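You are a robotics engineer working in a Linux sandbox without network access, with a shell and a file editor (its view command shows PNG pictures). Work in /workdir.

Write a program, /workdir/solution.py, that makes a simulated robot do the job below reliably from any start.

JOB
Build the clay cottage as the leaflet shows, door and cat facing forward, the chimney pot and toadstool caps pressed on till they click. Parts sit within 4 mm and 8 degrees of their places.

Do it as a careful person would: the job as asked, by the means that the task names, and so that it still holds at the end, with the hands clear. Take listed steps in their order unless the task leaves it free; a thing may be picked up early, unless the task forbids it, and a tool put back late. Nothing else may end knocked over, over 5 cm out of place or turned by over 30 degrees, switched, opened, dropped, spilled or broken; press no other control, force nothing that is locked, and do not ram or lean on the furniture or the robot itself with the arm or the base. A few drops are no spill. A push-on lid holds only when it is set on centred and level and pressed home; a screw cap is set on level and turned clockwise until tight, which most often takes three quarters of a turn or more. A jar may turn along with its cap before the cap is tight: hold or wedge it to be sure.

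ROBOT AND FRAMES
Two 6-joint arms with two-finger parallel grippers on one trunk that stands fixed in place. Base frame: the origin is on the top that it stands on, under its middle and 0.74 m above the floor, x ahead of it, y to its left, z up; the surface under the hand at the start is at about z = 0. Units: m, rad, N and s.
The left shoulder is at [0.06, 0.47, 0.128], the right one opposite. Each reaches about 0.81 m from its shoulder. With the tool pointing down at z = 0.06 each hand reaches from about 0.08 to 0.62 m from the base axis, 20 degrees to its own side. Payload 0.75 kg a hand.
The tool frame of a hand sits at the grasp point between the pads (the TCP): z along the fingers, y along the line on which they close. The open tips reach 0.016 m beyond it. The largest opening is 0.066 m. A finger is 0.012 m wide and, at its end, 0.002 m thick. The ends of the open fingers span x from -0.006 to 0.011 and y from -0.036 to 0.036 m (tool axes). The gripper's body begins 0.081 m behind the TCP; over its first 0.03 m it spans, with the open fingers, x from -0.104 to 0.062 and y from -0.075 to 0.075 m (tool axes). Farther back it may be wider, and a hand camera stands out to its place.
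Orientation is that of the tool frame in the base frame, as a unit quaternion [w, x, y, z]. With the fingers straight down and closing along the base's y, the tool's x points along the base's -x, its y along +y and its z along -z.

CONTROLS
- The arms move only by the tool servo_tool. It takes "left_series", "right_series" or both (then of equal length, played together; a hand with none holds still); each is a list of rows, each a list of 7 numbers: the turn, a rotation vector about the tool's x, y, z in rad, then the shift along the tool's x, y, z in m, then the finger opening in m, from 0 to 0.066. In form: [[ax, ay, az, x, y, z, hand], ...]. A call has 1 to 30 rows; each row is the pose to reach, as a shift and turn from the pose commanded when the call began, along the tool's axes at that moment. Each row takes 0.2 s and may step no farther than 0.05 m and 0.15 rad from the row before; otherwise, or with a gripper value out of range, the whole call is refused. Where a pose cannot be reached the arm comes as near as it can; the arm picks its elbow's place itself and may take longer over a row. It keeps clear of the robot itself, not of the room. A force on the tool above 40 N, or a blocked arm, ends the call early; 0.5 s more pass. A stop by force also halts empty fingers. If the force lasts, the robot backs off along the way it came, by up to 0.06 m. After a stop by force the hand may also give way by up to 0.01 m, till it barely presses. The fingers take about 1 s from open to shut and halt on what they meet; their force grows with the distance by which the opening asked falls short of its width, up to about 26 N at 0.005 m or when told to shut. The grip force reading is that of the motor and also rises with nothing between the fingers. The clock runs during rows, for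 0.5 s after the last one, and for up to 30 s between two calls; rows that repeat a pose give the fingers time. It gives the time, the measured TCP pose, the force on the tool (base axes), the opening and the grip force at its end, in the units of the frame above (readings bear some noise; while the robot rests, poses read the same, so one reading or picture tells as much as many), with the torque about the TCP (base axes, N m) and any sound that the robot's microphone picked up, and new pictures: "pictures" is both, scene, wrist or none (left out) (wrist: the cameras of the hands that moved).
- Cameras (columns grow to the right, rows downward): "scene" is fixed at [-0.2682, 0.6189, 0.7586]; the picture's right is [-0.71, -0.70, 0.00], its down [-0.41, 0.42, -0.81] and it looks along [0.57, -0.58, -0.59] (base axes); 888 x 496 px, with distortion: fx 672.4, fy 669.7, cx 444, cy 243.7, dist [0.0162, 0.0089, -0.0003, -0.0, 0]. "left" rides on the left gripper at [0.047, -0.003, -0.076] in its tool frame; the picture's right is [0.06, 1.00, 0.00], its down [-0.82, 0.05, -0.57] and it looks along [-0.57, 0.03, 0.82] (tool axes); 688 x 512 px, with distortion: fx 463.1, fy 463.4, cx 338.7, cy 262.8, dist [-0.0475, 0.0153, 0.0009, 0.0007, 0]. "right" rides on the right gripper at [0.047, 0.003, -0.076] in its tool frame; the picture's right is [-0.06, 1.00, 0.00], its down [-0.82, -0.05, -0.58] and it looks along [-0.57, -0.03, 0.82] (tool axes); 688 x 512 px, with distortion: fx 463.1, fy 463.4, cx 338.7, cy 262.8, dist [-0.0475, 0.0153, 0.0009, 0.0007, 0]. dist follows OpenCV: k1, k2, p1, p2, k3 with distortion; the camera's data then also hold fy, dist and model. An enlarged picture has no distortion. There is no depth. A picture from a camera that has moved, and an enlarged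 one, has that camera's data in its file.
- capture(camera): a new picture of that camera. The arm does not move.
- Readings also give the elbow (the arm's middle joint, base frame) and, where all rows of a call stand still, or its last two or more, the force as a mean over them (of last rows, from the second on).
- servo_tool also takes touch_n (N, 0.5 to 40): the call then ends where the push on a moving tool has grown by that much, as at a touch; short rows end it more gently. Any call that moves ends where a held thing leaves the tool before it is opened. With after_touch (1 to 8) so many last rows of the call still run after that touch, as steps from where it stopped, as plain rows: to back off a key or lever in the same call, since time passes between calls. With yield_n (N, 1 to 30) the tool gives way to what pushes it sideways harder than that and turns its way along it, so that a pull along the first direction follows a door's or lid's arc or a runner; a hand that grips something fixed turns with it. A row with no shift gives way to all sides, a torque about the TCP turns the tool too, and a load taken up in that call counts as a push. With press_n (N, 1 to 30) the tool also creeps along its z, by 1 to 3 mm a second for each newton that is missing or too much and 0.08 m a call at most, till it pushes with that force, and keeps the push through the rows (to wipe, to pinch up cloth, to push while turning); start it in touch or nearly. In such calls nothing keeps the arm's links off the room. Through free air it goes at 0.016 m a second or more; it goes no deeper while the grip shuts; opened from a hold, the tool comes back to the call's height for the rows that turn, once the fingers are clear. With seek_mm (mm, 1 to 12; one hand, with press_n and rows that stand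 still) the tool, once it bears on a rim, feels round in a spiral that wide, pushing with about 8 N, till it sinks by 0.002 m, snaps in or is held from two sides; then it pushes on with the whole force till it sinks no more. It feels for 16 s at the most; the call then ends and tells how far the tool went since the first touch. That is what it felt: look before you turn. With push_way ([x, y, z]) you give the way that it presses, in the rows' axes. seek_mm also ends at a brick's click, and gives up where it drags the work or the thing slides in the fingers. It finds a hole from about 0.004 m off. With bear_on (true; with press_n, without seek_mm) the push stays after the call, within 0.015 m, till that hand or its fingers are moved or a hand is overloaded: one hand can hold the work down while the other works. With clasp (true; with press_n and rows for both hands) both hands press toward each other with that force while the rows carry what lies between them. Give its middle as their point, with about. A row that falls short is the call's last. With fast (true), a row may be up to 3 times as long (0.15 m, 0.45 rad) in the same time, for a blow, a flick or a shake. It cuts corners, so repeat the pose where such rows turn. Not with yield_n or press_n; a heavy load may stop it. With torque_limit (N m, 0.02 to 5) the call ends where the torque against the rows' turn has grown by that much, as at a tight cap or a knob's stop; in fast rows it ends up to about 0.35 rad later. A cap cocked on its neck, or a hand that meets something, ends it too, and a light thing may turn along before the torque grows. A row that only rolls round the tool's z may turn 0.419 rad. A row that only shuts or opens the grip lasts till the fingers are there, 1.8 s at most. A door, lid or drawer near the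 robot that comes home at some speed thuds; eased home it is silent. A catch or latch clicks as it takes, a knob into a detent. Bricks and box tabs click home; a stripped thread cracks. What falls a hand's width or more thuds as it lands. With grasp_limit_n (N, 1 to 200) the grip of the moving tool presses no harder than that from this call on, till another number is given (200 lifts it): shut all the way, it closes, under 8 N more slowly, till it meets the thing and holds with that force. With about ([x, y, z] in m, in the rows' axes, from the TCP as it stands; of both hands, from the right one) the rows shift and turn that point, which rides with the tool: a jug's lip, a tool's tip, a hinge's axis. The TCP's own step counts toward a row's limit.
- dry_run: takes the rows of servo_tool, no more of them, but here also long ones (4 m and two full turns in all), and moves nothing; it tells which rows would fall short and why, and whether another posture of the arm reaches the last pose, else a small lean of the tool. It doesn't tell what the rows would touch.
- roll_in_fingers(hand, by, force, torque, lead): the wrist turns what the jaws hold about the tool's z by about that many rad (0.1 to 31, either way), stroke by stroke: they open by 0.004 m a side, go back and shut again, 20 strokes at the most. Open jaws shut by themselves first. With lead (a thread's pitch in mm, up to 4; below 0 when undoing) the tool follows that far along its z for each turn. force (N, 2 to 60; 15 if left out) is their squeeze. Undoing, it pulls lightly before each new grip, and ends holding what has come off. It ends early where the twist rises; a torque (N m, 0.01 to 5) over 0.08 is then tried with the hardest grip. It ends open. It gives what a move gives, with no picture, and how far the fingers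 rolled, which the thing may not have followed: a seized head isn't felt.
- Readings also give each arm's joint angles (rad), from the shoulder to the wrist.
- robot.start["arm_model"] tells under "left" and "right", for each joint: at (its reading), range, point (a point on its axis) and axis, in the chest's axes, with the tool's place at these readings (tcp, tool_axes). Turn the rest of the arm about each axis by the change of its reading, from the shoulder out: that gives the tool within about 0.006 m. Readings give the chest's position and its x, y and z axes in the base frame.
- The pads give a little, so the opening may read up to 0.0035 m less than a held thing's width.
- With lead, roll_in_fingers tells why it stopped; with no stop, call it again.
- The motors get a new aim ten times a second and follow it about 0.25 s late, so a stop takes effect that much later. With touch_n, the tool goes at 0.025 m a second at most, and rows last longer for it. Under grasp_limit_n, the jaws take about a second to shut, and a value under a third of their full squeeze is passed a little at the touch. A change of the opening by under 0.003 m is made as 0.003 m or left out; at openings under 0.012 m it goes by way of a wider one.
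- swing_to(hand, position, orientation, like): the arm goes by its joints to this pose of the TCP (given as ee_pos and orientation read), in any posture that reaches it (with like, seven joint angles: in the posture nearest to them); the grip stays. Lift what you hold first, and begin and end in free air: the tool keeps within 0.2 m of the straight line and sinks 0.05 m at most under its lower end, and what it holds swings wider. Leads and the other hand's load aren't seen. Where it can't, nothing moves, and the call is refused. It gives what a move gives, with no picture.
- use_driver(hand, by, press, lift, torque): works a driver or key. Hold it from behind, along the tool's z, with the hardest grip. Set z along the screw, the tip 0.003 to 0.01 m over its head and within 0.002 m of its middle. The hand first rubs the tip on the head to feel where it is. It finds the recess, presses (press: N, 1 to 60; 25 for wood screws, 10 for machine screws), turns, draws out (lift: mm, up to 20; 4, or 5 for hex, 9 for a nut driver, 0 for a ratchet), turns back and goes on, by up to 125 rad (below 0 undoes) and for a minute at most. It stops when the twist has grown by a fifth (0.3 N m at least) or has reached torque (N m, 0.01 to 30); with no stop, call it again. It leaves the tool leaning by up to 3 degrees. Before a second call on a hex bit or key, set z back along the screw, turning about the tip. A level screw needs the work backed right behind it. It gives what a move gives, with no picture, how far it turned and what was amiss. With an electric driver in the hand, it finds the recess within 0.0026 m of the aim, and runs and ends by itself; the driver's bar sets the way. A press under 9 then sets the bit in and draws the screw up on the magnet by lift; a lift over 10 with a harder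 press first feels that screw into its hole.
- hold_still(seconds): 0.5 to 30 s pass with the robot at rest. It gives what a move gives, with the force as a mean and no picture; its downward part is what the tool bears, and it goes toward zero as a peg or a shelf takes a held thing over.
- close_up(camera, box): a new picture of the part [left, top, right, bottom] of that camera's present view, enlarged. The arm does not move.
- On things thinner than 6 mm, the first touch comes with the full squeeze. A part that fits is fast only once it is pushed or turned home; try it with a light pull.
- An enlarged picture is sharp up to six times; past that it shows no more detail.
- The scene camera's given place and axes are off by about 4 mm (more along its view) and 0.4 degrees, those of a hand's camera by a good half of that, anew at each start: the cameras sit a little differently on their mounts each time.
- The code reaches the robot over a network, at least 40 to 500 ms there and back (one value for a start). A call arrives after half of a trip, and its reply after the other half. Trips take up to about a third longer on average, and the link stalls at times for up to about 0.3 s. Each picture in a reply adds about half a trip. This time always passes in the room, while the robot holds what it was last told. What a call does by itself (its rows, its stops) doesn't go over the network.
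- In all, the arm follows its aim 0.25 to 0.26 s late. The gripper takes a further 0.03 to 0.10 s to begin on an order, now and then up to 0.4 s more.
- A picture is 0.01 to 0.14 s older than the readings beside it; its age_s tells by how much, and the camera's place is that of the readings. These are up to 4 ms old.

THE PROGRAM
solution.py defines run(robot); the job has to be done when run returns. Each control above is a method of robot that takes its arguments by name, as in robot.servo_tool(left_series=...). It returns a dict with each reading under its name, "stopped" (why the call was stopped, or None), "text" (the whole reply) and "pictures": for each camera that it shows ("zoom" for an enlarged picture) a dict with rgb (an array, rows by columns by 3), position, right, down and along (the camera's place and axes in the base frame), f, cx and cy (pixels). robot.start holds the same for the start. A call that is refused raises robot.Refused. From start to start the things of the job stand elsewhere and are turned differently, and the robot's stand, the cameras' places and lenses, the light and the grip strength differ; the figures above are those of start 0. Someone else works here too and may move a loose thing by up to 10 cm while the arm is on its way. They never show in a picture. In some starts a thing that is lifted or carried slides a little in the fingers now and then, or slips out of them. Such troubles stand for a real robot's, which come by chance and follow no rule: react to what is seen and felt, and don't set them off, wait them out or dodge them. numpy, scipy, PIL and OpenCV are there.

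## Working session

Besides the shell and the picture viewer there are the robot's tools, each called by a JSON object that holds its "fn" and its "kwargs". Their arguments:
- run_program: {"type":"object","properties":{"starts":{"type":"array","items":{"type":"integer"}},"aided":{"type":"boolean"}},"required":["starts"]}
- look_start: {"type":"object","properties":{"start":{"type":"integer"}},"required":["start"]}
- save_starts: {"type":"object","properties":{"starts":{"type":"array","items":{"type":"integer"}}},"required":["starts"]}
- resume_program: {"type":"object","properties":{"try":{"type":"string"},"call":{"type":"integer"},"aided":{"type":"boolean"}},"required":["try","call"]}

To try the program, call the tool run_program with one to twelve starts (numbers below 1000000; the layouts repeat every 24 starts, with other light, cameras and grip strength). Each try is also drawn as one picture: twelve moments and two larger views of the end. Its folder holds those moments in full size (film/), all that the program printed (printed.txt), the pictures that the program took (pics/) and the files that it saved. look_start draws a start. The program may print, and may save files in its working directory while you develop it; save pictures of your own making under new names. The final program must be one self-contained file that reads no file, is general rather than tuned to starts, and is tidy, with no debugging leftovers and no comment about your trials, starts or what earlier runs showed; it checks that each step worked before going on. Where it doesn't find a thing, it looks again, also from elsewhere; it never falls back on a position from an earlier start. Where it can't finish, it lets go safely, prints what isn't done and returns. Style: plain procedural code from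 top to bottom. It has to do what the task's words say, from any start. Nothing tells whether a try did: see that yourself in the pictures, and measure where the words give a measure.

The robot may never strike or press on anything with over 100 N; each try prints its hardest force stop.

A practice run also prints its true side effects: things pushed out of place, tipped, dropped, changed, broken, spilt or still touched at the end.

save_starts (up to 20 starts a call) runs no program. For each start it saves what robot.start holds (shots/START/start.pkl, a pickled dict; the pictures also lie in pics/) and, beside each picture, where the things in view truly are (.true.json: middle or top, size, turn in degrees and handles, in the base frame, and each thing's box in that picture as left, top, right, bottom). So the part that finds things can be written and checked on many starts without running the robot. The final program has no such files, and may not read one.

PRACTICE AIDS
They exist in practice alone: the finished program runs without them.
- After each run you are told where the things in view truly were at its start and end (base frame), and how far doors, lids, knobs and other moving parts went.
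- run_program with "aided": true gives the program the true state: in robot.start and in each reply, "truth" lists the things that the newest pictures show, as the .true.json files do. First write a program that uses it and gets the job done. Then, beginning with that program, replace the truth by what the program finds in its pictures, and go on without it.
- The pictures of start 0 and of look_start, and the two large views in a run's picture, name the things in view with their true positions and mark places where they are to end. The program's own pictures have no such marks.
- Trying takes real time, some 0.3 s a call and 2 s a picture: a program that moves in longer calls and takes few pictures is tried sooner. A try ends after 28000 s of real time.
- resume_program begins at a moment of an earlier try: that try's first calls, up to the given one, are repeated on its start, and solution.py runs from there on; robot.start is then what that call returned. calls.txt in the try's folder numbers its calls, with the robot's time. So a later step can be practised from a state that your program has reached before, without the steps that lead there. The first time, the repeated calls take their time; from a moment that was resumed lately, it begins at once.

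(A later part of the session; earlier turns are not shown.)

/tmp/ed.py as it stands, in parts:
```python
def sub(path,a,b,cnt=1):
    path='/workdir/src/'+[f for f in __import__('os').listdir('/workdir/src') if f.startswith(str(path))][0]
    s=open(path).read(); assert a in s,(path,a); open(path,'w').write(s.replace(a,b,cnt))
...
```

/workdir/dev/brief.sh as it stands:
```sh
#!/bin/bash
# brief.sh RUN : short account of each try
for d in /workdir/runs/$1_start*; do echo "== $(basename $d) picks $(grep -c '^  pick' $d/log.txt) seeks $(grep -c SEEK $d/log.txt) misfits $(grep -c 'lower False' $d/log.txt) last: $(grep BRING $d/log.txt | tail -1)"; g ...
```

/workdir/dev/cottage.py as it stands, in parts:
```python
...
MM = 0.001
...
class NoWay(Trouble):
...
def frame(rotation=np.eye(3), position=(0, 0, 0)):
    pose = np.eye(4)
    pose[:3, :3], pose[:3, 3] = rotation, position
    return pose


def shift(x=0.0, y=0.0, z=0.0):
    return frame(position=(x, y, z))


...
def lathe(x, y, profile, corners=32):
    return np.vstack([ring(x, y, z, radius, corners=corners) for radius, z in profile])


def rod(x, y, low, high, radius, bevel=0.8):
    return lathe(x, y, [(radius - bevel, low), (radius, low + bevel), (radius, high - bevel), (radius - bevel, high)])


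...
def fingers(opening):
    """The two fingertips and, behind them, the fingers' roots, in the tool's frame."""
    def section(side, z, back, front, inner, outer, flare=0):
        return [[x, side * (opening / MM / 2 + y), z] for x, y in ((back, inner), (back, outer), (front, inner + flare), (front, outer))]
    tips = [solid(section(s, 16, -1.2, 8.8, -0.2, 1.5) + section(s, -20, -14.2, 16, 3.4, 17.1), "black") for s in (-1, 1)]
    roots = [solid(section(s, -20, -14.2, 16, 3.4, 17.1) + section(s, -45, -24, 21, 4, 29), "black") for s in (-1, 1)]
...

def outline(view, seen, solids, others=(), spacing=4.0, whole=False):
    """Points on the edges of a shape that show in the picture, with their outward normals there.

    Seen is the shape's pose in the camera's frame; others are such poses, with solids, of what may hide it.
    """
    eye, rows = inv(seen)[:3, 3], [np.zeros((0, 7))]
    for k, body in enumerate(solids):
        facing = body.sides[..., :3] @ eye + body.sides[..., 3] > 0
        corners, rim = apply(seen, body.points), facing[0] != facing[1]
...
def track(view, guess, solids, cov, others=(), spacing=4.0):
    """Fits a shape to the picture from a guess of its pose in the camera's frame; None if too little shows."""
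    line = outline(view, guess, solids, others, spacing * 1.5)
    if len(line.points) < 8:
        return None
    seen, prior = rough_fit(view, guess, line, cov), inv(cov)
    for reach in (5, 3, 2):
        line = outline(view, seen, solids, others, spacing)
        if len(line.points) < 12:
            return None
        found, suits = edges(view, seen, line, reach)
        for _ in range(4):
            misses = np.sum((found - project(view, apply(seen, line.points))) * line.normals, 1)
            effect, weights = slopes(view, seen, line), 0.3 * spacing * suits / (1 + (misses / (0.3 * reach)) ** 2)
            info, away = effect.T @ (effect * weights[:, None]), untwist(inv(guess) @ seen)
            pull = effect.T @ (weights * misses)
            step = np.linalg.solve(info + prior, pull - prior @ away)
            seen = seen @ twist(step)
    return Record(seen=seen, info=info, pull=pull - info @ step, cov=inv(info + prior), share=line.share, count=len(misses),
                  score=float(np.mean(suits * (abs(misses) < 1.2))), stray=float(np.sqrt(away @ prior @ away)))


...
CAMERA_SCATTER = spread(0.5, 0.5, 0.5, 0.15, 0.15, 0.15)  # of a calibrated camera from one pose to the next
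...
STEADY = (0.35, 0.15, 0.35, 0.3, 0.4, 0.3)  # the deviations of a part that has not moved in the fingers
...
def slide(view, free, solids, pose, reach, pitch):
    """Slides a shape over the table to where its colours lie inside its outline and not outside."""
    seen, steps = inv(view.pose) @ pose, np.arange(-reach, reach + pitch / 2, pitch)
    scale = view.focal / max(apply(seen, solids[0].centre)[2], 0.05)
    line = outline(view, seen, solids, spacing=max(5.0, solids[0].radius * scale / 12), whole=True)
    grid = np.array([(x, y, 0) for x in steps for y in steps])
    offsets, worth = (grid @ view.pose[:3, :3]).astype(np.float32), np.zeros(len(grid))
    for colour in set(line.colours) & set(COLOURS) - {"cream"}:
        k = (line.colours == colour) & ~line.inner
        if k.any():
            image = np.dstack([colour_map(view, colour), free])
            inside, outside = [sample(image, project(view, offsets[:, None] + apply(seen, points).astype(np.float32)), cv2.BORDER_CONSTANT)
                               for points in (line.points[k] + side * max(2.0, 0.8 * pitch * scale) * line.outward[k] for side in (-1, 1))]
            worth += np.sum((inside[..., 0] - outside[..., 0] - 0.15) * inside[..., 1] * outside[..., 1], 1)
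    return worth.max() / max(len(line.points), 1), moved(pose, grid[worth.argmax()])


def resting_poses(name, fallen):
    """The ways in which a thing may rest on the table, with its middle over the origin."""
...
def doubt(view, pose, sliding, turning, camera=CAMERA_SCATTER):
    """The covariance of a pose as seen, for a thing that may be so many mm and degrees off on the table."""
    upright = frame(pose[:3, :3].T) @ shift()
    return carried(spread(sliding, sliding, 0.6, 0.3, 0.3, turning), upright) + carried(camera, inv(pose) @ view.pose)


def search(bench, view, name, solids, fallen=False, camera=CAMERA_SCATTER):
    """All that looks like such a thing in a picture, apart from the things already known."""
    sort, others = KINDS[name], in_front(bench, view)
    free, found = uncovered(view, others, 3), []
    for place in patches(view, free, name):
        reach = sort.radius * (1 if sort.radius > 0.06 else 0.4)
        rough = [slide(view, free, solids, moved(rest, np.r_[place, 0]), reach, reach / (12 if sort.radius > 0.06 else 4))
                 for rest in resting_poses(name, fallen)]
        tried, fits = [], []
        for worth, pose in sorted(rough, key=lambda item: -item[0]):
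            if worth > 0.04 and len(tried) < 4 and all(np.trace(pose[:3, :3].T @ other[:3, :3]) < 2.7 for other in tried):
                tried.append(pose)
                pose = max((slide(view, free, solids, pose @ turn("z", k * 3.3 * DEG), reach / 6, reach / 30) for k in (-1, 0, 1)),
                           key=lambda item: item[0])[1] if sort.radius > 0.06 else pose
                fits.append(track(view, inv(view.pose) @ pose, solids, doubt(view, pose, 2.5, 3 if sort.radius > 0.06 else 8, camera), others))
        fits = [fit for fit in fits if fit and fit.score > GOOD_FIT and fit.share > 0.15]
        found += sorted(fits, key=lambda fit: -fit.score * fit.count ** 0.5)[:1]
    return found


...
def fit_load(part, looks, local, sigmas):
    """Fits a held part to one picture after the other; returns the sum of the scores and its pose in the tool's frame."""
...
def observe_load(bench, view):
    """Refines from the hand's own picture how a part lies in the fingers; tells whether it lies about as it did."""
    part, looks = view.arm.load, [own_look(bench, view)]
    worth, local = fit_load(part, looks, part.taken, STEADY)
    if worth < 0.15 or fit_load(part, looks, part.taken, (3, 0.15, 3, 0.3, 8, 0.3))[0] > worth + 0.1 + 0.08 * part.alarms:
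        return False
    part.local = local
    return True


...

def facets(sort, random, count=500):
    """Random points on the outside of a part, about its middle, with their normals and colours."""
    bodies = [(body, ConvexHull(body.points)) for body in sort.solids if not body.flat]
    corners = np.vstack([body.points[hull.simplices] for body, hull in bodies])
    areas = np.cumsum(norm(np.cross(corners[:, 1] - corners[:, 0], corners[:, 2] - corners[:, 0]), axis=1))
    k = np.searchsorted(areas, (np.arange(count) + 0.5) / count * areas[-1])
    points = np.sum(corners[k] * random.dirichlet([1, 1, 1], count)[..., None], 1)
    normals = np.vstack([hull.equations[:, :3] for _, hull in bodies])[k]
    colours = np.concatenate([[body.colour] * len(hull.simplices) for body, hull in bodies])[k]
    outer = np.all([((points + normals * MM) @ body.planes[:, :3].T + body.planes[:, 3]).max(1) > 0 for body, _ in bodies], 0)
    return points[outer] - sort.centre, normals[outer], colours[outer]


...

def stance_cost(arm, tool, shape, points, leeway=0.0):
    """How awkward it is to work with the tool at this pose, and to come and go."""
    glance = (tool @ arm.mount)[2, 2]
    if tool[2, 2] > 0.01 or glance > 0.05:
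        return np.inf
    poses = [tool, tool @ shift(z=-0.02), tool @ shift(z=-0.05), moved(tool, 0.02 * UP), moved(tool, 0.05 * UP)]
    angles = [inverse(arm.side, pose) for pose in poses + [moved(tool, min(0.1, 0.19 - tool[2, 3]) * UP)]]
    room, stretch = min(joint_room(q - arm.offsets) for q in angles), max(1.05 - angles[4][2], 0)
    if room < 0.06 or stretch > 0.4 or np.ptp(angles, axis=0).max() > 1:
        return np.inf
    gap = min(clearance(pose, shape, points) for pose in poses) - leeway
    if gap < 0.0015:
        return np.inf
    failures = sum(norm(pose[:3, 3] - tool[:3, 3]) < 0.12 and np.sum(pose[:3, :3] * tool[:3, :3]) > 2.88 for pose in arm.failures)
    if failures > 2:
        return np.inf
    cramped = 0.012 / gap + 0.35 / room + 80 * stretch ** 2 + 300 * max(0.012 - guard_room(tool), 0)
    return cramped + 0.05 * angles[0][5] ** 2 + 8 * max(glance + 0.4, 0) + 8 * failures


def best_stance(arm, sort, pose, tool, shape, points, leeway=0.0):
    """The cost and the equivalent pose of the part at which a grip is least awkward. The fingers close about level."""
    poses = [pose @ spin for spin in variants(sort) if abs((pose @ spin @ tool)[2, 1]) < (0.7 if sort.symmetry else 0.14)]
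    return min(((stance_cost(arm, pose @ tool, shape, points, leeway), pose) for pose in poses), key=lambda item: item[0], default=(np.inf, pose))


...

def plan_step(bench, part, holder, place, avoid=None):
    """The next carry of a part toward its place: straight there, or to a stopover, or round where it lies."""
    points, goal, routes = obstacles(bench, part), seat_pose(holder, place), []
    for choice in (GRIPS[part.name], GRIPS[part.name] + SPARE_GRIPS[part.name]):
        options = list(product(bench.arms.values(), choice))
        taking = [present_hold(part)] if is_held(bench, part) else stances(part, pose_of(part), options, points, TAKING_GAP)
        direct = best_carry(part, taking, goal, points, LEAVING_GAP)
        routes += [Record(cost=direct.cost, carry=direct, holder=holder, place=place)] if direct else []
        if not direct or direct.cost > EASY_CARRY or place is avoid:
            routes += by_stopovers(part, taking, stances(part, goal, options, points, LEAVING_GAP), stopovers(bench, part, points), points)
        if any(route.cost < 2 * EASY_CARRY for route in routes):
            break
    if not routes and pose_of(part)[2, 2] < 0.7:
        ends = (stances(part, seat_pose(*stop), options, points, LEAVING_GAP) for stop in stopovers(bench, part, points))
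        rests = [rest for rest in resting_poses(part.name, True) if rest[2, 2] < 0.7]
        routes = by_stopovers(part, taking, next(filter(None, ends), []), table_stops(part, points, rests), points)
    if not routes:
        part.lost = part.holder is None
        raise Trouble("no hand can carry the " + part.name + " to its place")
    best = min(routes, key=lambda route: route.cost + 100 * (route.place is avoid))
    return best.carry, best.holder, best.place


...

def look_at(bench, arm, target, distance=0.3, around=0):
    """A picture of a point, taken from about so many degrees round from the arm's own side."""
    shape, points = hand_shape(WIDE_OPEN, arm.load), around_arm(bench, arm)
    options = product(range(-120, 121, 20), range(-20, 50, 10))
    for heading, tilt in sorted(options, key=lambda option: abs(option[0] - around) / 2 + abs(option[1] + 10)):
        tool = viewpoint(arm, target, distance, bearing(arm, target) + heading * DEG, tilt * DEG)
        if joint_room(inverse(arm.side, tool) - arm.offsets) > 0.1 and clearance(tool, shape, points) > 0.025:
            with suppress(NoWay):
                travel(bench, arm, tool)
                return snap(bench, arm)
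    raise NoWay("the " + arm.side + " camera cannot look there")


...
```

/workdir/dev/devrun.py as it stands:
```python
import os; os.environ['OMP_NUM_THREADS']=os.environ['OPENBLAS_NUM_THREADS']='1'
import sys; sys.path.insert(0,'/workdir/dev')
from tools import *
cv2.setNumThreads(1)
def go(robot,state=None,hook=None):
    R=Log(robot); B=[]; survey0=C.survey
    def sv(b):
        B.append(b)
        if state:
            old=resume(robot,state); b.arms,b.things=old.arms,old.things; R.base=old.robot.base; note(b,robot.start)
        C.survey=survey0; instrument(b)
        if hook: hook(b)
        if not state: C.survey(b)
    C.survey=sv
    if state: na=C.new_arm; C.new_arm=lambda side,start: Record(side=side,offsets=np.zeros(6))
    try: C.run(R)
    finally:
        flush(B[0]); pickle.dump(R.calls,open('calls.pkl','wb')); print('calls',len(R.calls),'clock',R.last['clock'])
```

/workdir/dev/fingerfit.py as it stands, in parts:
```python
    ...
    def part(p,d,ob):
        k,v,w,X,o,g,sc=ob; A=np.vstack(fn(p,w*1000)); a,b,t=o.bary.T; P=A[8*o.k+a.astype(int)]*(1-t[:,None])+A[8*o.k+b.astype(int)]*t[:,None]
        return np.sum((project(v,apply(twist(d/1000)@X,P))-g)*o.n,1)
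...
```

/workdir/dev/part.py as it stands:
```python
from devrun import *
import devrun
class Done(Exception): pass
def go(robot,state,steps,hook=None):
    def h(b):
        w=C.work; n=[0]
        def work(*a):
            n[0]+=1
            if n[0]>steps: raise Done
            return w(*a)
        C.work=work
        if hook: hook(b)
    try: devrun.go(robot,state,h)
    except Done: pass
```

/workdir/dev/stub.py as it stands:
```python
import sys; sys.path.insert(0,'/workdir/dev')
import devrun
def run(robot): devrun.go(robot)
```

```bash
cd /workdir; grep -n "stray\|fallen" dev/tools.py dev/refind.py dev/part.py dev/s.py dev/why.py dev/dry.py; python3 - <<'E'
import sys; sys.path.insert(0,'dev')
from ed import *
sub(2,'''def rod(x, y, low, high, radius, bevel=0.8):
    return lathe(x, y, [(radius - bevel, low), (radius, low + bevel), (radius, high - bevel), (radius - bevel, high)])''',
'''def rod(x, y, low, high, radius):
    return lathe(x, y, [(radius - 0.8, low), (radius, low + 0.8), (radius, high - 0.8), (radius - 0.8, high)])''')
sub(2,'''    def section(side, z, back, front, inner, outer, flare=0):
        return [[x, side * (opening / MM / 2 + y), z] for x, y in ((back, inner), (back, outer), (front, inner + flare), (front, outer))]
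''','''    def section(side, z, back, front, inner, outer):
        return [[x, side * (opening / MM / 2 + y), z] for x, y in product((back, front), (inner, outer))]

''')
sub(3,'def outline(view, seen, solids, others=(), spacing=4.0, whole=False):','def outline(view, seen, solids, others, spacing, whole=False):')
sub(5,'outline(view, seen, solids, spacing=max(5.0,','outline(view, seen, solids, [], max(5.0,')
sub(3,'''score=float(np.mean(suits * (abs(misses) < 1.2))), stray=float(np.sqrt(away @ prior @ away)))''','''score=float(np.mean(suits * (abs(misses) < 1.2))))''')
sub(5,'def search(bench, view, name, solids, fallen=False, camera=CAMERA_SCATTER):','def search(bench, view, name, solids, camera=CAMERA_SCATTER):')
sub(5,'for rest in resting_poses(name, fallen)]','for rest in resting_poses(name, False)]')
sub(5,'upright = frame(pose[:3, :3].T) @ shift()','upright = frame(pose[:3, :3].T)')
sub(5,'''    worth, local = fit_load(part, looks, part.taken, STEADY)
    fits = [fit_load(part, looks[::way]''','''    worth = fit_load(part, looks, part.taken, STEADY)[0]
    fits = [fit_load(part, looks[::way]''')
sub(5,'def facets(sort, random, count=500):','def facets(sort, random):')
sub(5,'''    bodies = [(body, ConvexHull(body.points)) for body in sort.solids if not body.flat]
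    corners''','''    count, bodies = 500, [(body, ConvexHull(body.points)) for body in sort.solids if not body.flat]
    corners''')
sub(6,'def stance_cost(arm, tool, shape, points, leeway=0.0):','def stance_cost(arm, tool, shape, points, leeway):')
sub(6,'def best_stance(arm, sort, pose, tool, shape, points, leeway=0.0):','def best_stance(arm, sort, pose, tool, shape, points, leeway):')
sub(6,'def plan_step(bench, part, holder, place, avoid=None):','def plan_step(bench, part, holder, place, avoid):')
sub(7,'def look_at(bench, arm, target, distance=0.3, around=0):','def look_at(bench, arm, target, distance, around=0):')
E
python3 src/build.py; python3 dev/unused.py; cat dev/tools.py; grep -n "plan_step" dev/*.py | grep -v cottage
```

```text
dev/tools.py:48:def fs(f): return 'None' if not f else 's%.2f n%d sh%.2f st%.1f'%(f.score,f.count,f.share,f.stray)
unused def run
longest 165 over 140: 20 over 120: 97
import sys,pickle,glob,json,time; sys.path.insert(0,'/workdir/dev')
import cottage as C
from cottage import *
np.set_printoptions(linewidth=220,precision=2,suppress=True)
def draw(view,items,scale=1,box=None,others=()):
    im=np.clip(view.rgb,0,255).astype(np.uint8)[:,:,::-1].copy(); x0,y0=(box or (0,0))[:2]
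    if box: im=im[box[1]:box[3],box[0]:box[2]]
    im=cv2.resize(im,None,fx=scale,fy=scale,interpolation=cv2.INTER_CUBIC if scale>1 else cv2.INTER_AREA)
    for i,(X,m) in enumerate(items):
        o=outline(view,X,m,[it for j,it in enumerate(items) if j!=i]+list(others),spacing=5/scale)
        for u,s in zip((project(view,apply(X,o.points))-[x0,y0]+.5)*scale-.5,o.inner): cv2.circle(im,tuple(np.int32(u.clip(-1e4,1e4)*16)),10,(255,255,0) if s else (255,0,255),-1,cv2.LINE_AA,4)
    return im
def overlay(bench,view,scale=1,box=None): return draw(view,[(inv(view.pose)@pose_of(t),shape_of(bench,t)) for t in bench.things],scale,box)
def sheet(ims,cols,path='/workdir/v/a.png'):
    H,W=max(i.shape[0] for i in ims),max(i.shape[1] for i in ims); ims=[np.pad(i,((0,H-i.shape[0]),(0,W-i.shape[1]),(0,0))) for i in ims]
    while len(ims)%cols: ims.append(ims[0]*0)
    cv2.imwrite(path,np.vstack([np.hstack(ims[i:i+cols]) for i in range(0,len(ims),cols)]))
def heading(p): return np.degrees(np.arctan2(p[1,0],p[0,0]) if abs(p[2,2])>.7 else np.arctan2(p[1,2],p[0,2]))
def truth(start):
    out={}
    for f in glob.glob(f'/workdir/shots/{start%24}/pics/*.true.json'):
        for t in json.load(open(f))['things']: out[(t['name'],tuple(t['centre']))]=t
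    return list(out.values())
class Log:
    """robot proxy: records calls"""
    def __init__(s,r): s.r=r; s.start=r.start; s.Refused=r.Refused; s.calls=[]; s.last=r.start; s.base=0
    def __getattr__(s,n):
        f=getattr(s.r,n)
        def g(**k):
            try: r=f(**k)
            except s.Refused as e: s.calls.append((n,k,{'refused':str(e)})); say('   REFUSED #%d'%(len(s.calls)+s.base),n,e); raise
            s.calls.append((n,k,{a:b for a,b in r.items() if a!='pictures'}))
            if 'clock' in r: s.last=r
            if r.get('stopped'): say('   STOPPED #%d'%(len(s.calls)+s.base),n,r['stopped'],r.get('heard'))
            return r
        return g
def mkbench(robot):
    b=Record(robot=Log(robot),arms={s:new_arm(s,robot.start) for s in('left','right')},things=[],clicks=0); note(b,robot.start); return b
def save(bench,path):
    pickle.dump((bench.arms,bench.things,len(bench.robot.calls)),open(path,'wb'))
def mm(x): return (np.asarray(x)*1000).round(2)
def named(b,n): return [t for t in b.things if t.name==n]
# ---- dev logging: wraps module functions
import functools,os
LOG=[]; PICS=[]
def say(*a):
    with open('log.txt','a') as f: print(*a,file=f)
def fs(f): return 'None' if not f else 's%.2f n%d sh%.2f st%.1f'%(f.score,f.count,f.share,f.stray)
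def wrap(name,after=None,before=None):
    f=getattr(C,name); f=getattr(f,'orig',f)
    def g(*a,**k):
        x=before(*a,**k) if before else None
        r=f(*a,**k)
        if after: after(r,x,*a,**k)
        return r
    g.orig=f; setattr(C,name,g); globals()[name]=g
def dpose(a,b):
    d=untwist(inv(a)@b); return '%s %s'%((d[:3]*1e3).round(1),np.degrees(d[3:]).round(1))
def instrument(b,pics=True):
    os.makedirs('ov',exist_ok=True); os.makedirs('st',exist_ok=True); n=lambda: len(b.robot.calls)+b.robot.base
    wrap('locate',lambda r,x,bench,view,t,*a: say('    obs',t.name,fs(r),r and dpose(t.local,view.pose@r.seen),a or ''))
    wrap('observe_part',lambda r,x,bench,view,t: say('    part',t.name,fs(r),dpose(x,t.local)),lambda bench,view,t:t.local.copy())
    TR=[]
    wrap('track',lambda r,x,*a,**k:(TR.append(r),TR.__delitem__(slice(0,-12))))
    FL=[]
    wrap('fit_load',lambda r,x,*a:(FL.append(r),FL.__delitem__(slice(0,-30))))
    def ol(r,x,bench,view):
        p=view.arm.load; say('    load',p.name,r,'w%.1f'%(view.arm.opening*1e3),*['| %.2f %s'%(f[0],dpose(p.taken,f[1])) for f in FL[x:]])
    wrap('observe_load',ol,lambda *a:FL.clear() or 0)
    wrap('measure_load',lambda r,x,bench,own,side: say('    SIDE',own.arm.load.name,r,dpose(x,own.arm.load.taken),[round(f[0],2) for f in FL[:1]+FL[-4:]]),lambda bench,own,side:FL.clear() or own.arm.load.taken.copy())
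    wrap('inspect',lambda r,x,bench: say('  INSPECTED',[(p.name,mm(offset(p,p.local)[:3]).round(1).tolist(),round(norm(offset(p,p.local)[3:])/DEG,1)) for p in family(bench,the(bench,'lawn'))[1:] if norm(offset(p,p.local))>1e-4]),lambda bench:say('  inspect #%d'%n()))
    wrap('survey',lambda r,x,bench: say('survey',[(t.name,mm(middle_of(t))[:2].round().tolist(),round(heading(t.local))) for t in b.things if t.holder is None]))
    wrap('check_way_round',lambda r,x,bench,t: say('    WAY',t.name,dpose(x,t.local),[f and round(f.score,2) for f in TR[-1-len(OTHER_WAYS[t.name]):]]),lambda bench,t:t.local.copy())
    def gl(r,x,bench,arm,goal,stride=.02,free=True,**k):
        p=arm.load.local[:3,3] if arm.load else PINCH
        say('      glide #%d'%n(),'free' if free else 'TOUCH','by',(1e3*(apply(goal,p)-apply(x,p))).round(1),'miss',(1e3*miss(arm,goal,p)).round(1),'F',r[arm.side+'_wrist_force'],r['stopped'] or '')
    wrap('glide',gl,lambda bench,arm,*a,**k:arm.local.copy())
    def sn(r,x,bench,arm):
        r.n=n(); say('   snap #%d'%r.n,arm.side); flush(b); PICS.append(r)
    wrap('snap',sn)
    wrap('plan_step',lambda r,x,bench,part,*a: say(' plan',part.name,r[0].arm.side,'cost %.1f'%r[0].cost,'grip',np.degrees(np.arccos(-r[0].grip.tool[2,2])).round(),'to',r[1] and r[1].name,mm(r[2].seat[:3,3]),'cpu %.1f'%(time.process_time()-x)),lambda *a:time.process_time())
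    wrap('examine',None,lambda bench,arm: say('  examine #%d'%n()))
    for name in ('pick','put','press','find','centre_roof'): wrap(name,None,lambda bench,part,*a,name=name: say('  %s %s #%d t=%.0f'%(name,part.name,n(),b.robot.last['clock'])))
    wrap('seek',lambda r,x,bench,arm: say('   SEEK',mm(arm.local[:3,3]-x),[l for l in bench.robot.last['text'].split('\n') if 'first touch' in l]),lambda bench,arm:arm.local[:3,3].copy())
    wrap('lower',lambda r,x,*a: say('   lower',r))
    C.print=lambda *a: say(' TROUBLE #%d'%n(),*a[1:]) if a[0].startswith('Trying') else (say(*a),print(*a))
    def br(bench,names): flush(b); save(b,'st/%d.pkl'%n()); say('BRING',[p[1].holds for p in open_places(b,names)[:1]],'#%d'%n())
    wrap('work',None,br)
    def pl(r,x,bench,arm,aims,**k):
        extra=[l for l in r['text'].split('\n') if any(w in l.lower() for w in('click','thud','sound','heard','short','crack','slip'))]
        if extra: say('      TEXT #%d'%n(),extra)
        if sys._getframe(2).f_code.co_name=='press': say('      push #%d'%n(),mm(apply(arm.local,PINCH)),r[arm.side+'_wrist_force'],r[arm.side+'_moment'],r['stopped'] or '')
    wrap('play',pl)
    sight0=C.sight
    def sg(*a):
        try: return sight0(*a)
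        finally: flush(b)
    C.sight=sg
def flush(b):
    while PICS:
        v=PICS.pop()
        if b.things:
            dump((Record(**{**vars(v),'maps':{},'rgb':v.rgb.clip(0,255).astype(np.uint8),'free':v.free.astype(np.uint8)}),b.arms,b.things),'ov/%d.pkl'%v.n)
class P(pickle.Pickler):
    def persistent_id(s,o): return IDS.get(id(o))
class U(pickle.Unpickler):
    def persistent_load(s,k): return KINDS[k[0]] if len(k)==1 else KINDS[k[0]].sockets[k[1]]
IDS={id(k):(n,) for n,k in KINDS.items()}; IDS.update({id(s):(n,i) for n,k in KINDS.items() for i,s in enumerate(k.sockets)})
def dump(o,path):
    with open(path,'wb') as f: P(f).dump(o)
def load(path):
    o=U(open(path,'rb')).load()
    for x in o:
        if isinstance(x,dict):
            for a in x.values(): vars(a).setdefault('failures',[])
    return o
def save(bench,path): dump((bench.arms,bench.things),path)
def resume(robot,path):
    arms,things=load(path)
    for a in arms.values(): a.name='hand'; a.parked=getattr(a,'parked',False); a.trim=a.trim if a.trim.ndim==1 else np.zeros(6)
    for t in things:
        for k,x in dict(floor=0.,known_way_round=False,clicked=t.seat is not None,misfits=[]).items(): vars(t).setdefault(k,x)
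    b=Record(robot=Log(robot),arms=arms,things=things,clicks=0); b.robot.base=int(os.path.basename(path)[:-4]); return b
def loadview(path):
    v,arms,things=load(path); v.rgb=v.rgb.astype(np.float32); v.free=v.free.astype(np.float32); v.shade=0.
    for a in arms.values(): a.parked=getattr(a,'parked',False)
    return Record(arms=arms,things=things),v
dev/dry.py:38:wrap('plan_step',ap)
dev/tools.py:81:    wrap('plan_step',lambda r,x,bench,part,*a: say(' plan',part.name,r[0].arm.side,'cost %.1f'%r[0].cost,'grip',np.degrees(np.arccos(-r[0].grip.tool[2,2])).round(),'to',r[1] and r[1].name,mm(r[2].seat[:3,3]),'cpu %.1f'%(time.process_time()-x)),lambda *a:time.process_time())
dev/why.py:18:    try: r=plan_step(b,part,h,pl); print('   plan',r[0].arm.side,tl(r[0].grip),round(r[0].cost),r[1] and r[1].name,mm(r[2].seat[:3,3]).round(),r[2].seat[:3,2].round(1),'%.0fs'%(time.time()-t0))
```

```bash
cd /workdir; sed -i "s/ st%.1f'%(f.score,f.count,f.share,f.stray)/'%(f.score,f.count,f.share)/" dev/tools.py; sed -i 's/plan_step(b,part,h,pl)/plan_step(b,part,h,pl,None)/' dev/why.py; grep -n "def fs" dev/tools.py; grep -n "search(\|look_at(\|best_stance(\|stance_cost(" dev/*.py | grep -v cottage | cut -c1-200; cp dev/stub.py solution.py; cd dev && python3 -c "import tools" && echo ok
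```

```text
48:def fs(f): return 'None' if not f else 's%.2f n%d sh%.2f'%(f.score,f.count,f.share)
dev/dropdata.py:22:            try: v=look_at(bench,a,last*[1,1,0],d,around)
dev/ed.py:7:    s=open(path).read(); a=s.index('def '+name+'('); m=re.search(r'\n\n\n(?=\S)|\n*\Z',s[a:]); 
dev/loc.py:7:        m=re.search(r'snap #(\d+)',l)
dev/refind.py:9:        if 'snap #' in l: snaps.append(int(re.search(r'#(\d+)',l)[1]))
dev/refind.py:12:            armed=False; name=l.split()[1]; start=np.array([float(x) for x in re.search(r'\[(.*?)\]',l)[1].split()])*MM
dev/side.py:7:        if l.startswith('    load'): own=int(re.search(r'#(\d+)',L[i-1]).group(1))
dev/side.py:11:                b,v=loadview('runs/%s/ov/%d.pkl'%(run,own)); b2,s=loadview('runs/%s/ov/%s.pkl'%(run,re.search(r'#(\d+)',L[i-1]).group(1)))
ok
```

{"fn": "run_program", "kwargs": {"starts": [56,57,58,59,60,61,62,63]}}

```text
start 56: the program ran to its end; ended at 1304 s after 724 calls; force stops 0; side effects: none; picture: runs/033_start56/film.png
truly, at the start (base frame, m): cottage lawn middle [0.36, -0.224, 0.008], turned -105.0 degrees; battery tea light middle [0.333, 0.141, 0.018], turned 165.0 degrees; blue door wall middle [0.215, -0.046, 0.039], turned 0.0 degrees; window wall middle [0.215, -0.011, 0.039], turned 0.0 degrees; window wall middle [0.215, 0.023, 0.039], turned 0.0 degrees; window wall middle [0.215, 0.057, 0.039], turned 0.0 degrees; corner log middle [0.196, -0.396, 0.039], turned -90.0 degrees; corner log middle [0.196, -0.44, 0.039], turned -90.0 degrees; corner log middle [0.244, -0.396, 0.039], turned -90.0 degrees; corner log middle [0.244, -0.44, 0.039], turned -90.0 degrees; cottage roof middle [0.348, 0.02, 0.028], turned -58.0 degrees; toadstool stem middle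 [0.302, -0.367, 0.023], turned 109.0 degrees; toadstool stem middle [0.187, -0.269, 0.023], turned -140.0 degrees; picket fence middle [0.215, 0.125, 0.024], turned 0.0 degrees; picket fence middle [0.215, 0.091, 0.024], turned 0.0 degrees; cat figure middle [0.13, -0.236, 0.026], turned 128.0 degrees
truly, at the end (base frame, m): cottage lawn middle [0.36, -0.224, 0.008], turned -105.0 degrees; blue door wall middle [0.345, -0.194, 0.039], turned -105.0 degrees; window wall middle [0.416, -0.213, 0.039], turned 74.0 degrees; window wall middle [0.391, -0.169, 0.039], turned -15.0 degrees; window wall middle [0.371, -0.239, 0.039], turned -15.0 degrees; corner log middle [0.425, -0.178, 0.039], turned -45.0 degrees; corner log middle [0.356, -0.159, 0.039], turned -136.0 degrees; corner log middle [0.407, -0.248, 0.039], turned -60.0 degrees; corner log middle [0.337, -0.229, 0.039], turned 31.0 degrees; cottage roof middle [0.38, -0.204, 0.094], turned -105.0 degrees; toadstool stem middle [0.393, -0.294, 0.028], turned 61.0 degrees; toadstool stem middle [0.345, -0.294, 0.028], turned -56.0 degrees; picket fence middle [0.296, -0.223, 0.024], turned -105.0 degrees; picket fence middle [0.317, -0.144, 0.024], turned -105.0 degrees; cat figure middle [0.294, -0.276, 0.031], turned -105.0 degrees; chimney pot middle [0.4, -0.246, 0.12], turned -95.0 degrees
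The cottage is built.
calls 724 clock 1303.9

start 57: the program ran to its end; ended at 1186 s after 736 calls; force stops 0; side effects: none; picture: runs/033_start57/film.png
truly, at the start (base frame, m): cottage lawn middle [0.237, -0.121, 0.008], turned -93.0 degrees; battery tea light middle [0.402, -0.168, 0.018], turned -164.0 degrees; blue door wall middle [0.215, 0.054, 0.039], turned 0.0 degrees; window wall middle [0.215, 0.089, 0.039], turned 0.0 degrees; window wall middle [0.215, 0.123, 0.039], turned 0.0 degrees; window wall middle [0.215, 0.157, 0.039], turned 0.0 degrees; corner log middle [0.196, -0.296, 0.039], turned -90.0 degrees; corner log middle [0.196, -0.34, 0.039], turned -90.0 degrees; corner log middle [0.244, -0.296, 0.039], turned -90.0 degrees; corner log middle [0.244, -0.34, 0.039], turned -90.0 degrees; cottage roof middle [0.375, 0.126, 0.028], turned 174.0 degrees; toadstool stem middle [0.086, -0.138, 0.023], turned 104.0 degrees; toadstool stem middle [0.334, -0.301, 0.023], turned -84.0 degrees; picket fence middle [0.215, 0.225, 0.024], turned 0.0 degrees; picket fence middle [0.215, 0.191, 0.024], turned 0.0 degrees; cat figure middle [0.405, -0.353, 0.026], turned -109.0 degrees
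truly, at the end (base frame, m): cottage lawn middle [0.237, -0.121, 0.008], turned -93.0 degrees; battery tea light middle [0.253, -0.096, 0.023], turned -131.0 degrees; blue door wall middle [0.216, -0.095, 0.039], turned -93.0 degrees; window wall middle [0.289, -0.098, 0.039], turned -93.0 degrees; window wall middle [0.254, -0.061, 0.039], turned -3.0 degrees; window wall middle [0.251, -0.133, 0.039], turned -3.0 degrees; corner log middle [0.29, -0.063, 0.039], turned -48.0 degrees; corner log middle [0.218, -0.059, 0.039], turned -138.0 degrees; corner log middle [0.215, -0.131, 0.039], turned -108.0 degrees; cottage roof middle [0.253, -0.096, 0.094], turned -93.0 degrees; picket fence middle [0.173, -0.134, 0.024], turned -93.0 degrees; picket fence middle [0.178, -0.052, 0.024], turned -93.0 degrees; cat figure middle [0.182, -0.186, 0.031], turned -93.0 degrees; chimney pot middle [0.281, -0.133, 0.12], turned -77.0 degrees; toadstool cap middle [0.237, -0.194, 0.052], turned -179.0 degrees; orange t-shirt middle [0.288, 0.585, 0.022], its own corners (two of the hem, then the upper outer ends) [[0.338, 0.608, 0.003], [0.284, 0.579, 0.002], [0.256, 0.647, 0.001], [0.332, 0.47, 0.002]], the middle of its top edge [0.243, 0.55, 0.002], 22% lying open
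The cottage is built.
calls 736 clock 1185.7

start 58: the program ran to its end; ended at 1409 s after 857 calls; force stops 0; side effects: none; picture: runs/033_start58/film.png
truly, at the start (base frame, m): cottage lawn middle [0.318, -0.099, 0.008], turned 90.0 degrees; battery tea light middle [0.108, 0.156, 0.018], turned 131.0 degrees; blue door wall middle [0.215, 0.054, 0.039], turned 0.0 degrees; window wall middle [0.215, 0.089, 0.039], turned 0.0 degrees; window wall middle [0.215, 0.123, 0.039], turned 0.0 degrees; window wall middle [0.215, 0.157, 0.039], turned 0.0 degrees; corner log middle [0.196, -0.296, 0.039], turned -90.0 degrees; corner log middle [0.196, -0.34, 0.039], turned -90.0 degrees; corner log middle [0.244, -0.296, 0.039], turned -90.0 degrees; corner log middle [0.244, -0.34, 0.039], turned -90.0 degrees; cottage roof middle [0.366, 0.2, 0.028], turned 112.0 degrees; toadstool stem middle [0.131, -0.154, 0.023], turned 32.0 degrees; toadstool stem middle [0.319, -0.293, 0.023], turned 64.0 degrees; picket fence middle [0.215, 0.225, 0.024], turned 0.0 degrees; picket fence middle [0.215, 0.191, 0.024], turned 0.0 degrees; cat figure middle [0.381, -0.249, 0.026], turned -88.0 degrees
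truly, at the end (base frame, m): cottage lawn middle [0.318, -0.099, 0.008], turned 90.0 degrees; battery tea light middle [0.302, -0.125, 0.023], turned 62.0 degrees; blue door wall middle [0.34, -0.125, 0.039], turned 90.0 degrees; window wall middle [0.266, -0.124, 0.039], turned -90.0 degrees; window wall middle [0.302, -0.16, 0.039], turned 0.0 degrees; window wall middle [0.302, -0.088, 0.039], turned 0.0 degrees; corner log middle [0.267, -0.16, 0.039], turned -30.0 degrees; corner log middle [0.266, -0.089, 0.039], turned -59.0 degrees; corner log middle [0.339, -0.088, 0.039], turned -120.0 degrees; cottage roof middle [0.303, -0.124, 0.094], turned 90.0 degrees; toadstool stem middle [0.268, -0.039, 0.028], turned -10.0 degrees; toadstool stem middle [0.314, -0.027, 0.028], turned -124.0 degrees; picket fence middle [0.38, -0.083, 0.024], turned 90.0 degrees; picket fence middle [0.38, -0.165, 0.024], turned 90.0 degrees; cat figure middle [0.368, -0.031, 0.031], turned 90.0 degrees; chimney pot middle [0.273, -0.088, 0.12], turned -177.0 degrees
The cottage is built.
calls 857 clock 1408.5

start 59: the program ran to its end; ended at 1357 s after 848 calls; force stops 0; side effects: none; picture: runs/033_start59/film.png
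truly, at the start (base frame, m): cottage lawn middle [0.305, -0.116, 0.008], turned 104.0 degrees; blue door wall middle [0.215, 0.054, 0.039], turned 0.0 degrees; window wall middle [0.215, 0.089, 0.039], turned 0.0 degrees; window wall middle [0.215, 0.123, 0.039], turned 0.0 degrees; window wall middle [0.215, 0.157, 0.039], turned 0.0 degrees; corner log middle [0.196, -0.296, 0.039], turned -90.0 degrees; corner log middle [0.196, -0.34, 0.039], turned -90.0 degrees; corner log middle [0.244, -0.296, 0.039], turned -90.0 degrees; corner log middle [0.244, -0.34, 0.039], turned -90.0 degrees; cottage roof middle [0.399, 0.154, 0.028], turned 178.0 degrees; toadstool stem middle [0.327, -0.357, 0.023], turned 135.0 degrees; toadstool stem middle [0.158, -0.2, 0.023], turned 3.0 degrees; picket fence middle [0.215, 0.225, 0.024], turned 0.0 degrees; picket fence middle [0.215, 0.191, 0.024], turned 0.0 degrees; cat figure middle [0.404, -0.499, 0.026], turned 160.0 degrees; chimney pot middle [0.089, -0.303, 0.009], turned 45.0 degrees
truly, at the end (base frame, m): cottage lawn middle [0.305, -0.116, 0.008], turned 104.0 degrees; battery tea light middle [0.297, -0.144, 0.023], turned 66.0 degrees; blue door wall middle [0.333, -0.135, 0.039], turned 104.0 degrees; window wall middle [0.261, -0.152, 0.039], turned -76.0 degrees; window wall middle [0.305, -0.179, 0.039], turned 14.0 degrees; window wall middle [0.287, -0.108, 0.039], turned 14.0 degrees; corner log middle [0.27, -0.187, 0.039], turned -46.0 degrees; corner log middle [0.34, -0.17, 0.039], turned -121.0 degrees; corner log middle [0.252, -0.118, 0.039], turned -76.0 degrees; corner log middle [0.323, -0.1, 0.039], turned -121.0 degrees; cottage roof middle [0.295, -0.144, 0.094], turned 105.0 degrees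; toadstool stem middle [0.241, -0.07, 0.028], turned -48.0 degrees; toadstool stem middle [0.283, -0.047, 0.028], turned -53.0 degrees; picket fence middle [0.361, -0.084, 0.024], turned 104.0 degrees; picket fence middle [0.382, -0.164, 0.024], turned 104.0 degrees; cat figure middle [0.337, -0.037, 0.031], turned 104.0 degrees
The cottage is built.
calls 848 clock 1357.2

start 60: the program ran to its end; ended at 1259 s after 799 calls; force stops 0; side effects: none; picture: runs/033_start60/film.png
truly, at the start (base frame, m): cottage lawn middle [0.177, -0.144, 0.008], turned -97.0 degrees; battery tea light middle [0.111, 0.229, 0.018], turned -30.0 degrees; blue door wall middle [0.215, 0.004, 0.039], turned 0.0 degrees; window wall middle [0.215, 0.039, 0.039], turned 0.0 degrees; window wall middle [0.215, 0.073, 0.039], turned 0.0 degrees; window wall middle [0.215, 0.107, 0.039], turned 0.0 degrees; corner log middle [0.196, -0.346, 0.039], turned -90.0 degrees; corner log middle [0.196, -0.39, 0.039], turned -90.0 degrees; corner log middle [0.244, -0.346, 0.039], turned -90.0 degrees; corner log middle [0.244, -0.39, 0.039], turned -90.0 degrees; cottage roof middle [0.391, 0.114, 0.028], turned 3.0 degrees; toadstool stem middle [0.336, -0.442, 0.023], turned -171.0 degrees; toadstool stem middle [0.276, -0.494, 0.023], turned -167.0 degrees; picket fence middle [0.215, 0.175, 0.024], turned 0.0 degrees; picket fence middle [0.215, 0.141, 0.024], turned 0.0 degrees; cat figure middle [0.426, -0.173, 0.026], turned -14.0 degrees
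truly, at the end (base frame, m): cottage lawn middle [0.177, -0.144, 0.008], turned -97.0 degrees; blue door wall middle [0.158, -0.117, 0.039], turned -97.0 degrees; corner log middle [0.164, -0.081, 0.039], turned 26.0 degrees; cottage roof middle [0.195, -0.121, 0.094], turned -96.0 degrees; picket fence middle [0.113, -0.152, 0.024], turned -97.0 degrees; picket fence middle [0.123, -0.071, 0.024], turned 83.0 degrees; cat figure middle [0.119, -0.206, 0.031], turned -96.0 degrees; chimney pot middle [0.221, -0.16, 0.12], turned -66.0 degrees; toadstool cap middle [0.219, -0.209, 0.052], turned 41.0 degrees; toadstool cap middle [0.172, -0.216, 0.052], turned 66.0 degrees; orange t-shirt middle [0.288, 0.535, 0.022], its own corners (two of the hem, then the upper outer ends) [[0.338, 0.559, 0.003], [0.284, 0.529, 0.002], [0.256, 0.597, 0.001], [0.332, 0.42, 0.002]], the middle of its top edge [0.243, 0.5, 0.002], 22% lying open; button box middle [0.275, -0.701, 0.014], turned -85.0 degrees; magnet box middle [0.18, -0.701, 0.015], turned -94.0 degrees; address label middle [0.42, -0.756, 0.075], turned -90.0 degrees; label feeder middle [0.446, -0.756, 0.038], turned -90.0 degrees; brooch box middle [0.275, -0.811, 0.012], turned -92.0 degrees
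The cottage is built.
calls 799 clock 1259.0

start 61: the program ran to its end; ended at 1297 s after 768 calls; force stops 0; side effects: none; picture: runs/033_start61/film.png
truly, at the start (base frame, m): cottage lawn middle [0.365, -0.159, 0.008], turned 43.0 degrees; battery tea light middle [0.385, 0.146, 0.018], turned 100.0 degrees; blue door wall middle [0.265, 0.004, 0.039], turned 0.0 degrees; window wall middle [0.265, 0.039, 0.039], turned 0.0 degrees; window wall middle [0.265, 0.073, 0.039], turned 0.0 degrees; window wall middle [0.265, 0.107, 0.039], turned 0.0 degrees; corner log middle [0.246, -0.346, 0.039], turned -90.0 degrees; corner log middle [0.246, -0.39, 0.039], turned -90.0 degrees; corner log middle [0.294, -0.346, 0.039], turned -90.0 degrees; corner log middle [0.294, -0.39, 0.039], turned -90.0 degrees; cottage roof middle [0.525, 0.261, 0.028], turned -134.0 degrees; toadstool stem middle [0.348, -0.406, 0.023], turned -86.0 degrees; toadstool stem middle [0.417, -0.337, 0.023], turned 18.0 degrees; picket fence middle [0.265, 0.175, 0.024], turned 0.0 degrees; picket fence middle [0.265, 0.141, 0.024], turned 0.0 degrees; cat figure middle [0.295, -0.517, 0.026], turned -112.0 degrees
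truly, at the end (base frame, m): cottage lawn middle [0.365, -0.159, 0.008], turned 43.0 degrees; battery tea light middle [0.337, -0.165, 0.023], turned 40.0 degrees; blue door wall middle [0.362, -0.193, 0.039], turned 43.0 degrees; window wall middle [0.312, -0.139, 0.039], turned 43.0 degrees; window wall middle [0.311, -0.19, 0.039], turned 133.0 degrees; window wall middle [0.362, -0.141, 0.039], turned 133.0 degrees; corner log middle [0.285, -0.163, 0.039], turned -61.0 degrees; corner log middle [0.335, -0.216, 0.039], turned -107.0 degrees; corner log middle [0.338, -0.115, 0.039], turned -46.0 degrees; corner log middle [0.387, -0.167, 0.039], turned 177.0 degrees; cottage roof middle [0.336, -0.166, 0.094], turned 43.0 degrees; picket fence middle [0.419, -0.193, 0.024], turned 43.0 degrees; picket fence middle [0.359, -0.25, 0.024], turned 43.0 degrees; cat figure middle [0.45, -0.149, 0.031], turned 43.0 degrees; chimney pot middle [0.341, -0.119, 0.12], turned 178.0 degrees; toadstool cap middle [0.414, -0.107, 0.052], turned -99.0 degrees
The cottage is built.
calls 768 clock 1297.3

start 62: the program ran to its end; ended at 1197 s after 753 calls; force stops 0; side effects: none; picture: runs/033_start62/film.png
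truly, at the start (base frame, m): cottage lawn middle [0.298, -0.113, 0.008], turned -2.0 degrees; battery tea light middle [0.056, 0.26, 0.018], turned -64.0 degrees; blue door wall middle [0.215, 0.054, 0.039], turned 0.0 degrees; window wall middle [0.215, 0.089, 0.039], turned 0.0 degrees; window wall middle [0.215, 0.123, 0.039], turned 0.0 degrees; window wall middle [0.215, 0.157, 0.039], turned 0.0 degrees; corner log middle [0.196, -0.296, 0.039], turned -90.0 degrees; corner log middle [0.196, -0.34, 0.039], turned -90.0 degrees; corner log middle [0.244, -0.296, 0.039], turned -90.0 degrees; corner log middle [0.244, -0.34, 0.039], turned -90.0 degrees; cottage roof middle [0.325, 0.115, 0.028], turned -100.0 degrees; toadstool stem middle [0.321, -0.317, 0.023], turned -131.0 degrees; toadstool stem middle [0.276, -0.233, 0.023], turned 179.0 degrees; picket fence middle [0.215, 0.225, 0.024], turned 0.0 degrees; picket fence middle [0.215, 0.191, 0.024], turned 0.0 degrees; cat figure middle [0.339, -0.417, 0.026], turned 52.0 degrees
truly, at the end (base frame, m): cottage lawn middle [0.298, -0.113, 0.008], turned -2.0 degrees; battery tea light middle [0.272, -0.098, 0.023], turned -78.0 degrees; blue door wall middle [0.272, -0.135, 0.039], turned -1.0 degrees; window wall middle [0.274, -0.061, 0.039], turned -2.0 degrees; window wall middle [0.237, -0.096, 0.039], turned -92.0 degrees; window wall middle [0.309, -0.099, 0.039], turned -92.0 degrees; corner log middle [0.239, -0.06, 0.039], turned -47.0 degrees; corner log middle [0.236, -0.133, 0.039], turned -122.0 degrees; corner log middle [0.31, -0.063, 0.039], turned -91.0 degrees; corner log middle [0.308, -0.135, 0.039], turned -137.0 degrees; cottage roof middle [0.273, -0.098, 0.094], turned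 -2.0 degrees; toadstool stem middle [0.37, -0.111, 0.028], turned -85.0 degrees; picket fence middle [0.312, -0.176, 0.024], turned -2.0 degrees; picket fence middle [0.23, -0.173, 0.024], turned -2.0 degrees; cat figure middle [0.364, -0.166, 0.031], turned -2.0 degrees; chimney pot middle [0.31, -0.069, 0.12], turned 59.0 degrees
The cottage is built.
calls 753 clock 1197.0

start 63: the program ran to its end; ended at 1570 s after 753 calls; force stops 0; side effects: none; picture: runs/033_start63/film.png
truly, at the start (base frame, m): cottage lawn middle [0.223, -0.088, 0.008], turned 13.0 degrees; battery tea light middle [0.321, 0.084, 0.018], turned 3.0 degrees; blue door wall middle [0.215, 0.054, 0.039], turned 0.0 degrees; window wall middle [0.215, 0.089, 0.039], turned 0.0 degrees; window wall middle [0.215, 0.123, 0.039], turned 0.0 degrees; window wall middle [0.215, 0.157, 0.039], turned 0.0 degrees; corner log middle [0.196, -0.296, 0.039], turned -90.0 degrees; corner log middle [0.196, -0.34, 0.039], turned -90.0 degrees; corner log middle [0.244, -0.296, 0.039], turned -90.0 degrees; corner log middle [0.244, -0.34, 0.039], turned -90.0 degrees; cottage roof middle [0.441, 0.22, 0.028], turned 144.0 degrees; toadstool stem middle [0.314, -0.448, 0.023], turned -95.0 degrees; toadstool stem middle [0.273, -0.22, 0.023], turned -62.0 degrees; picket fence middle [0.215, 0.225, 0.024], turned 0.0 degrees; picket fence middle [0.215, 0.191, 0.024], turned 0.0 degrees; cat figure middle [0.338, -0.24, 0.026], turned -100.0 degrees
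truly, at the end (base frame, m): cottage lawn middle [0.223, -0.087, 0.008], turned 13.0 degrees; battery tea light middle [0.196, -0.078, 0.023], turned 58.0 degrees; blue door wall middle [0.203, -0.115, 0.039], turned 13.0 degrees; window wall middle [0.187, -0.043, 0.039], turned -167.0 degrees; window wall middle [0.16, -0.086, 0.039], turned -77.0 degrees; window wall middle [0.23, -0.07, 0.039], turned -77.0 degrees; corner log middle [0.152, -0.051, 0.039], turned -33.0 degrees; corner log middle [0.222, -0.035, 0.039], turned -77.0 degrees; corner log middle [0.238, -0.106, 0.039], turned -122.0 degrees; cottage roof middle [0.195, -0.079, 0.094], turned 13.0 degrees; toadstool stem middle [0.292, -0.067, 0.028], turned 126.0 degrees; toadstool stem middle [0.27, -0.026, 0.028], turned -28.0 degrees; picket fence middle [0.252, -0.145, 0.024], turned 13.0 degrees; picket fence middle [0.172, -0.163, 0.024], turned 13.0 degrees; cat figure middle [0.301, -0.122, 0.031], turned 12.0 degrees; chimney pot middle [0.223, -0.042, 0.12], turned 71.0 degrees
The cottage is built.
calls 753 clock 1569.2
```

```bash
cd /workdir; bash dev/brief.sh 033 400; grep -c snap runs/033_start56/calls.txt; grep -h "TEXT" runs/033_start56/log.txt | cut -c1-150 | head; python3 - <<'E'
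import cv2,glob
for f in sorted(glob.glob('/workdir/runs/033_start56/film/*'))[-1:]: print(f,cv2.imread(f).shape)
E
```

```text
== 033_start56 picks 19 seeks 0 misfits 0 last: BRING ['fence'] #687
#335 wall may have slid in fingers;

The cottage is built.
calls 724 clock 1303.9
== 033_start57 picks 21 seeks 0 misfits 0 last: BRING ['fence'] #694
#282 wall may have slid in fingers;

The cottage is built.
calls 736 clock 1185.7
== 033_start58 picks 25 seeks 0 misfits 0 last: BRING ['fence'] #814
#219 door may have slid in fingers;#409 roof may have slid in fingers;

The cottage is built.
calls 857 clock 1408.5
== 033_start59 picks 24 seeks 0 misfits 0 last: BRING ['fence'] #806

The cottage is built.
calls 848 clock 1357.2
== 033_start60 picks 23 seeks 2 misfits 0 last: BRING ['fence'] #756
#604 something keeps fingers from cap;

The cottage is built.
calls 799 clock 1259.0
== 033_start61 picks 22 seeks 0 misfits 0 last: BRING ['fence'] #721
#219 door may have slid in fingers;

The cottage is built.
calls 768 clock 1297.3
== 033_start62 picks 21 seeks 0 misfits 0 last: BRING ['fence'] #716
#203 door may have slid in fingers;#211 door may have slid in fingers;

The cottage is built.
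calls 753 clock 1197.0
== 033_start63 picks 22 seeks 0 misfits 0 last: BRING ['fence'] #712
#710 something keeps fingers from fence;

The cottage is built.
calls 753 clock 1569.2
0
      TEXT #486 ['heard: snap']
      TEXT #586 ['heard: snap']
      TEXT #624 ['heard: snap']
/workdir/runs/033_start56/film/11_1304s.png (400, 640, 3)
```

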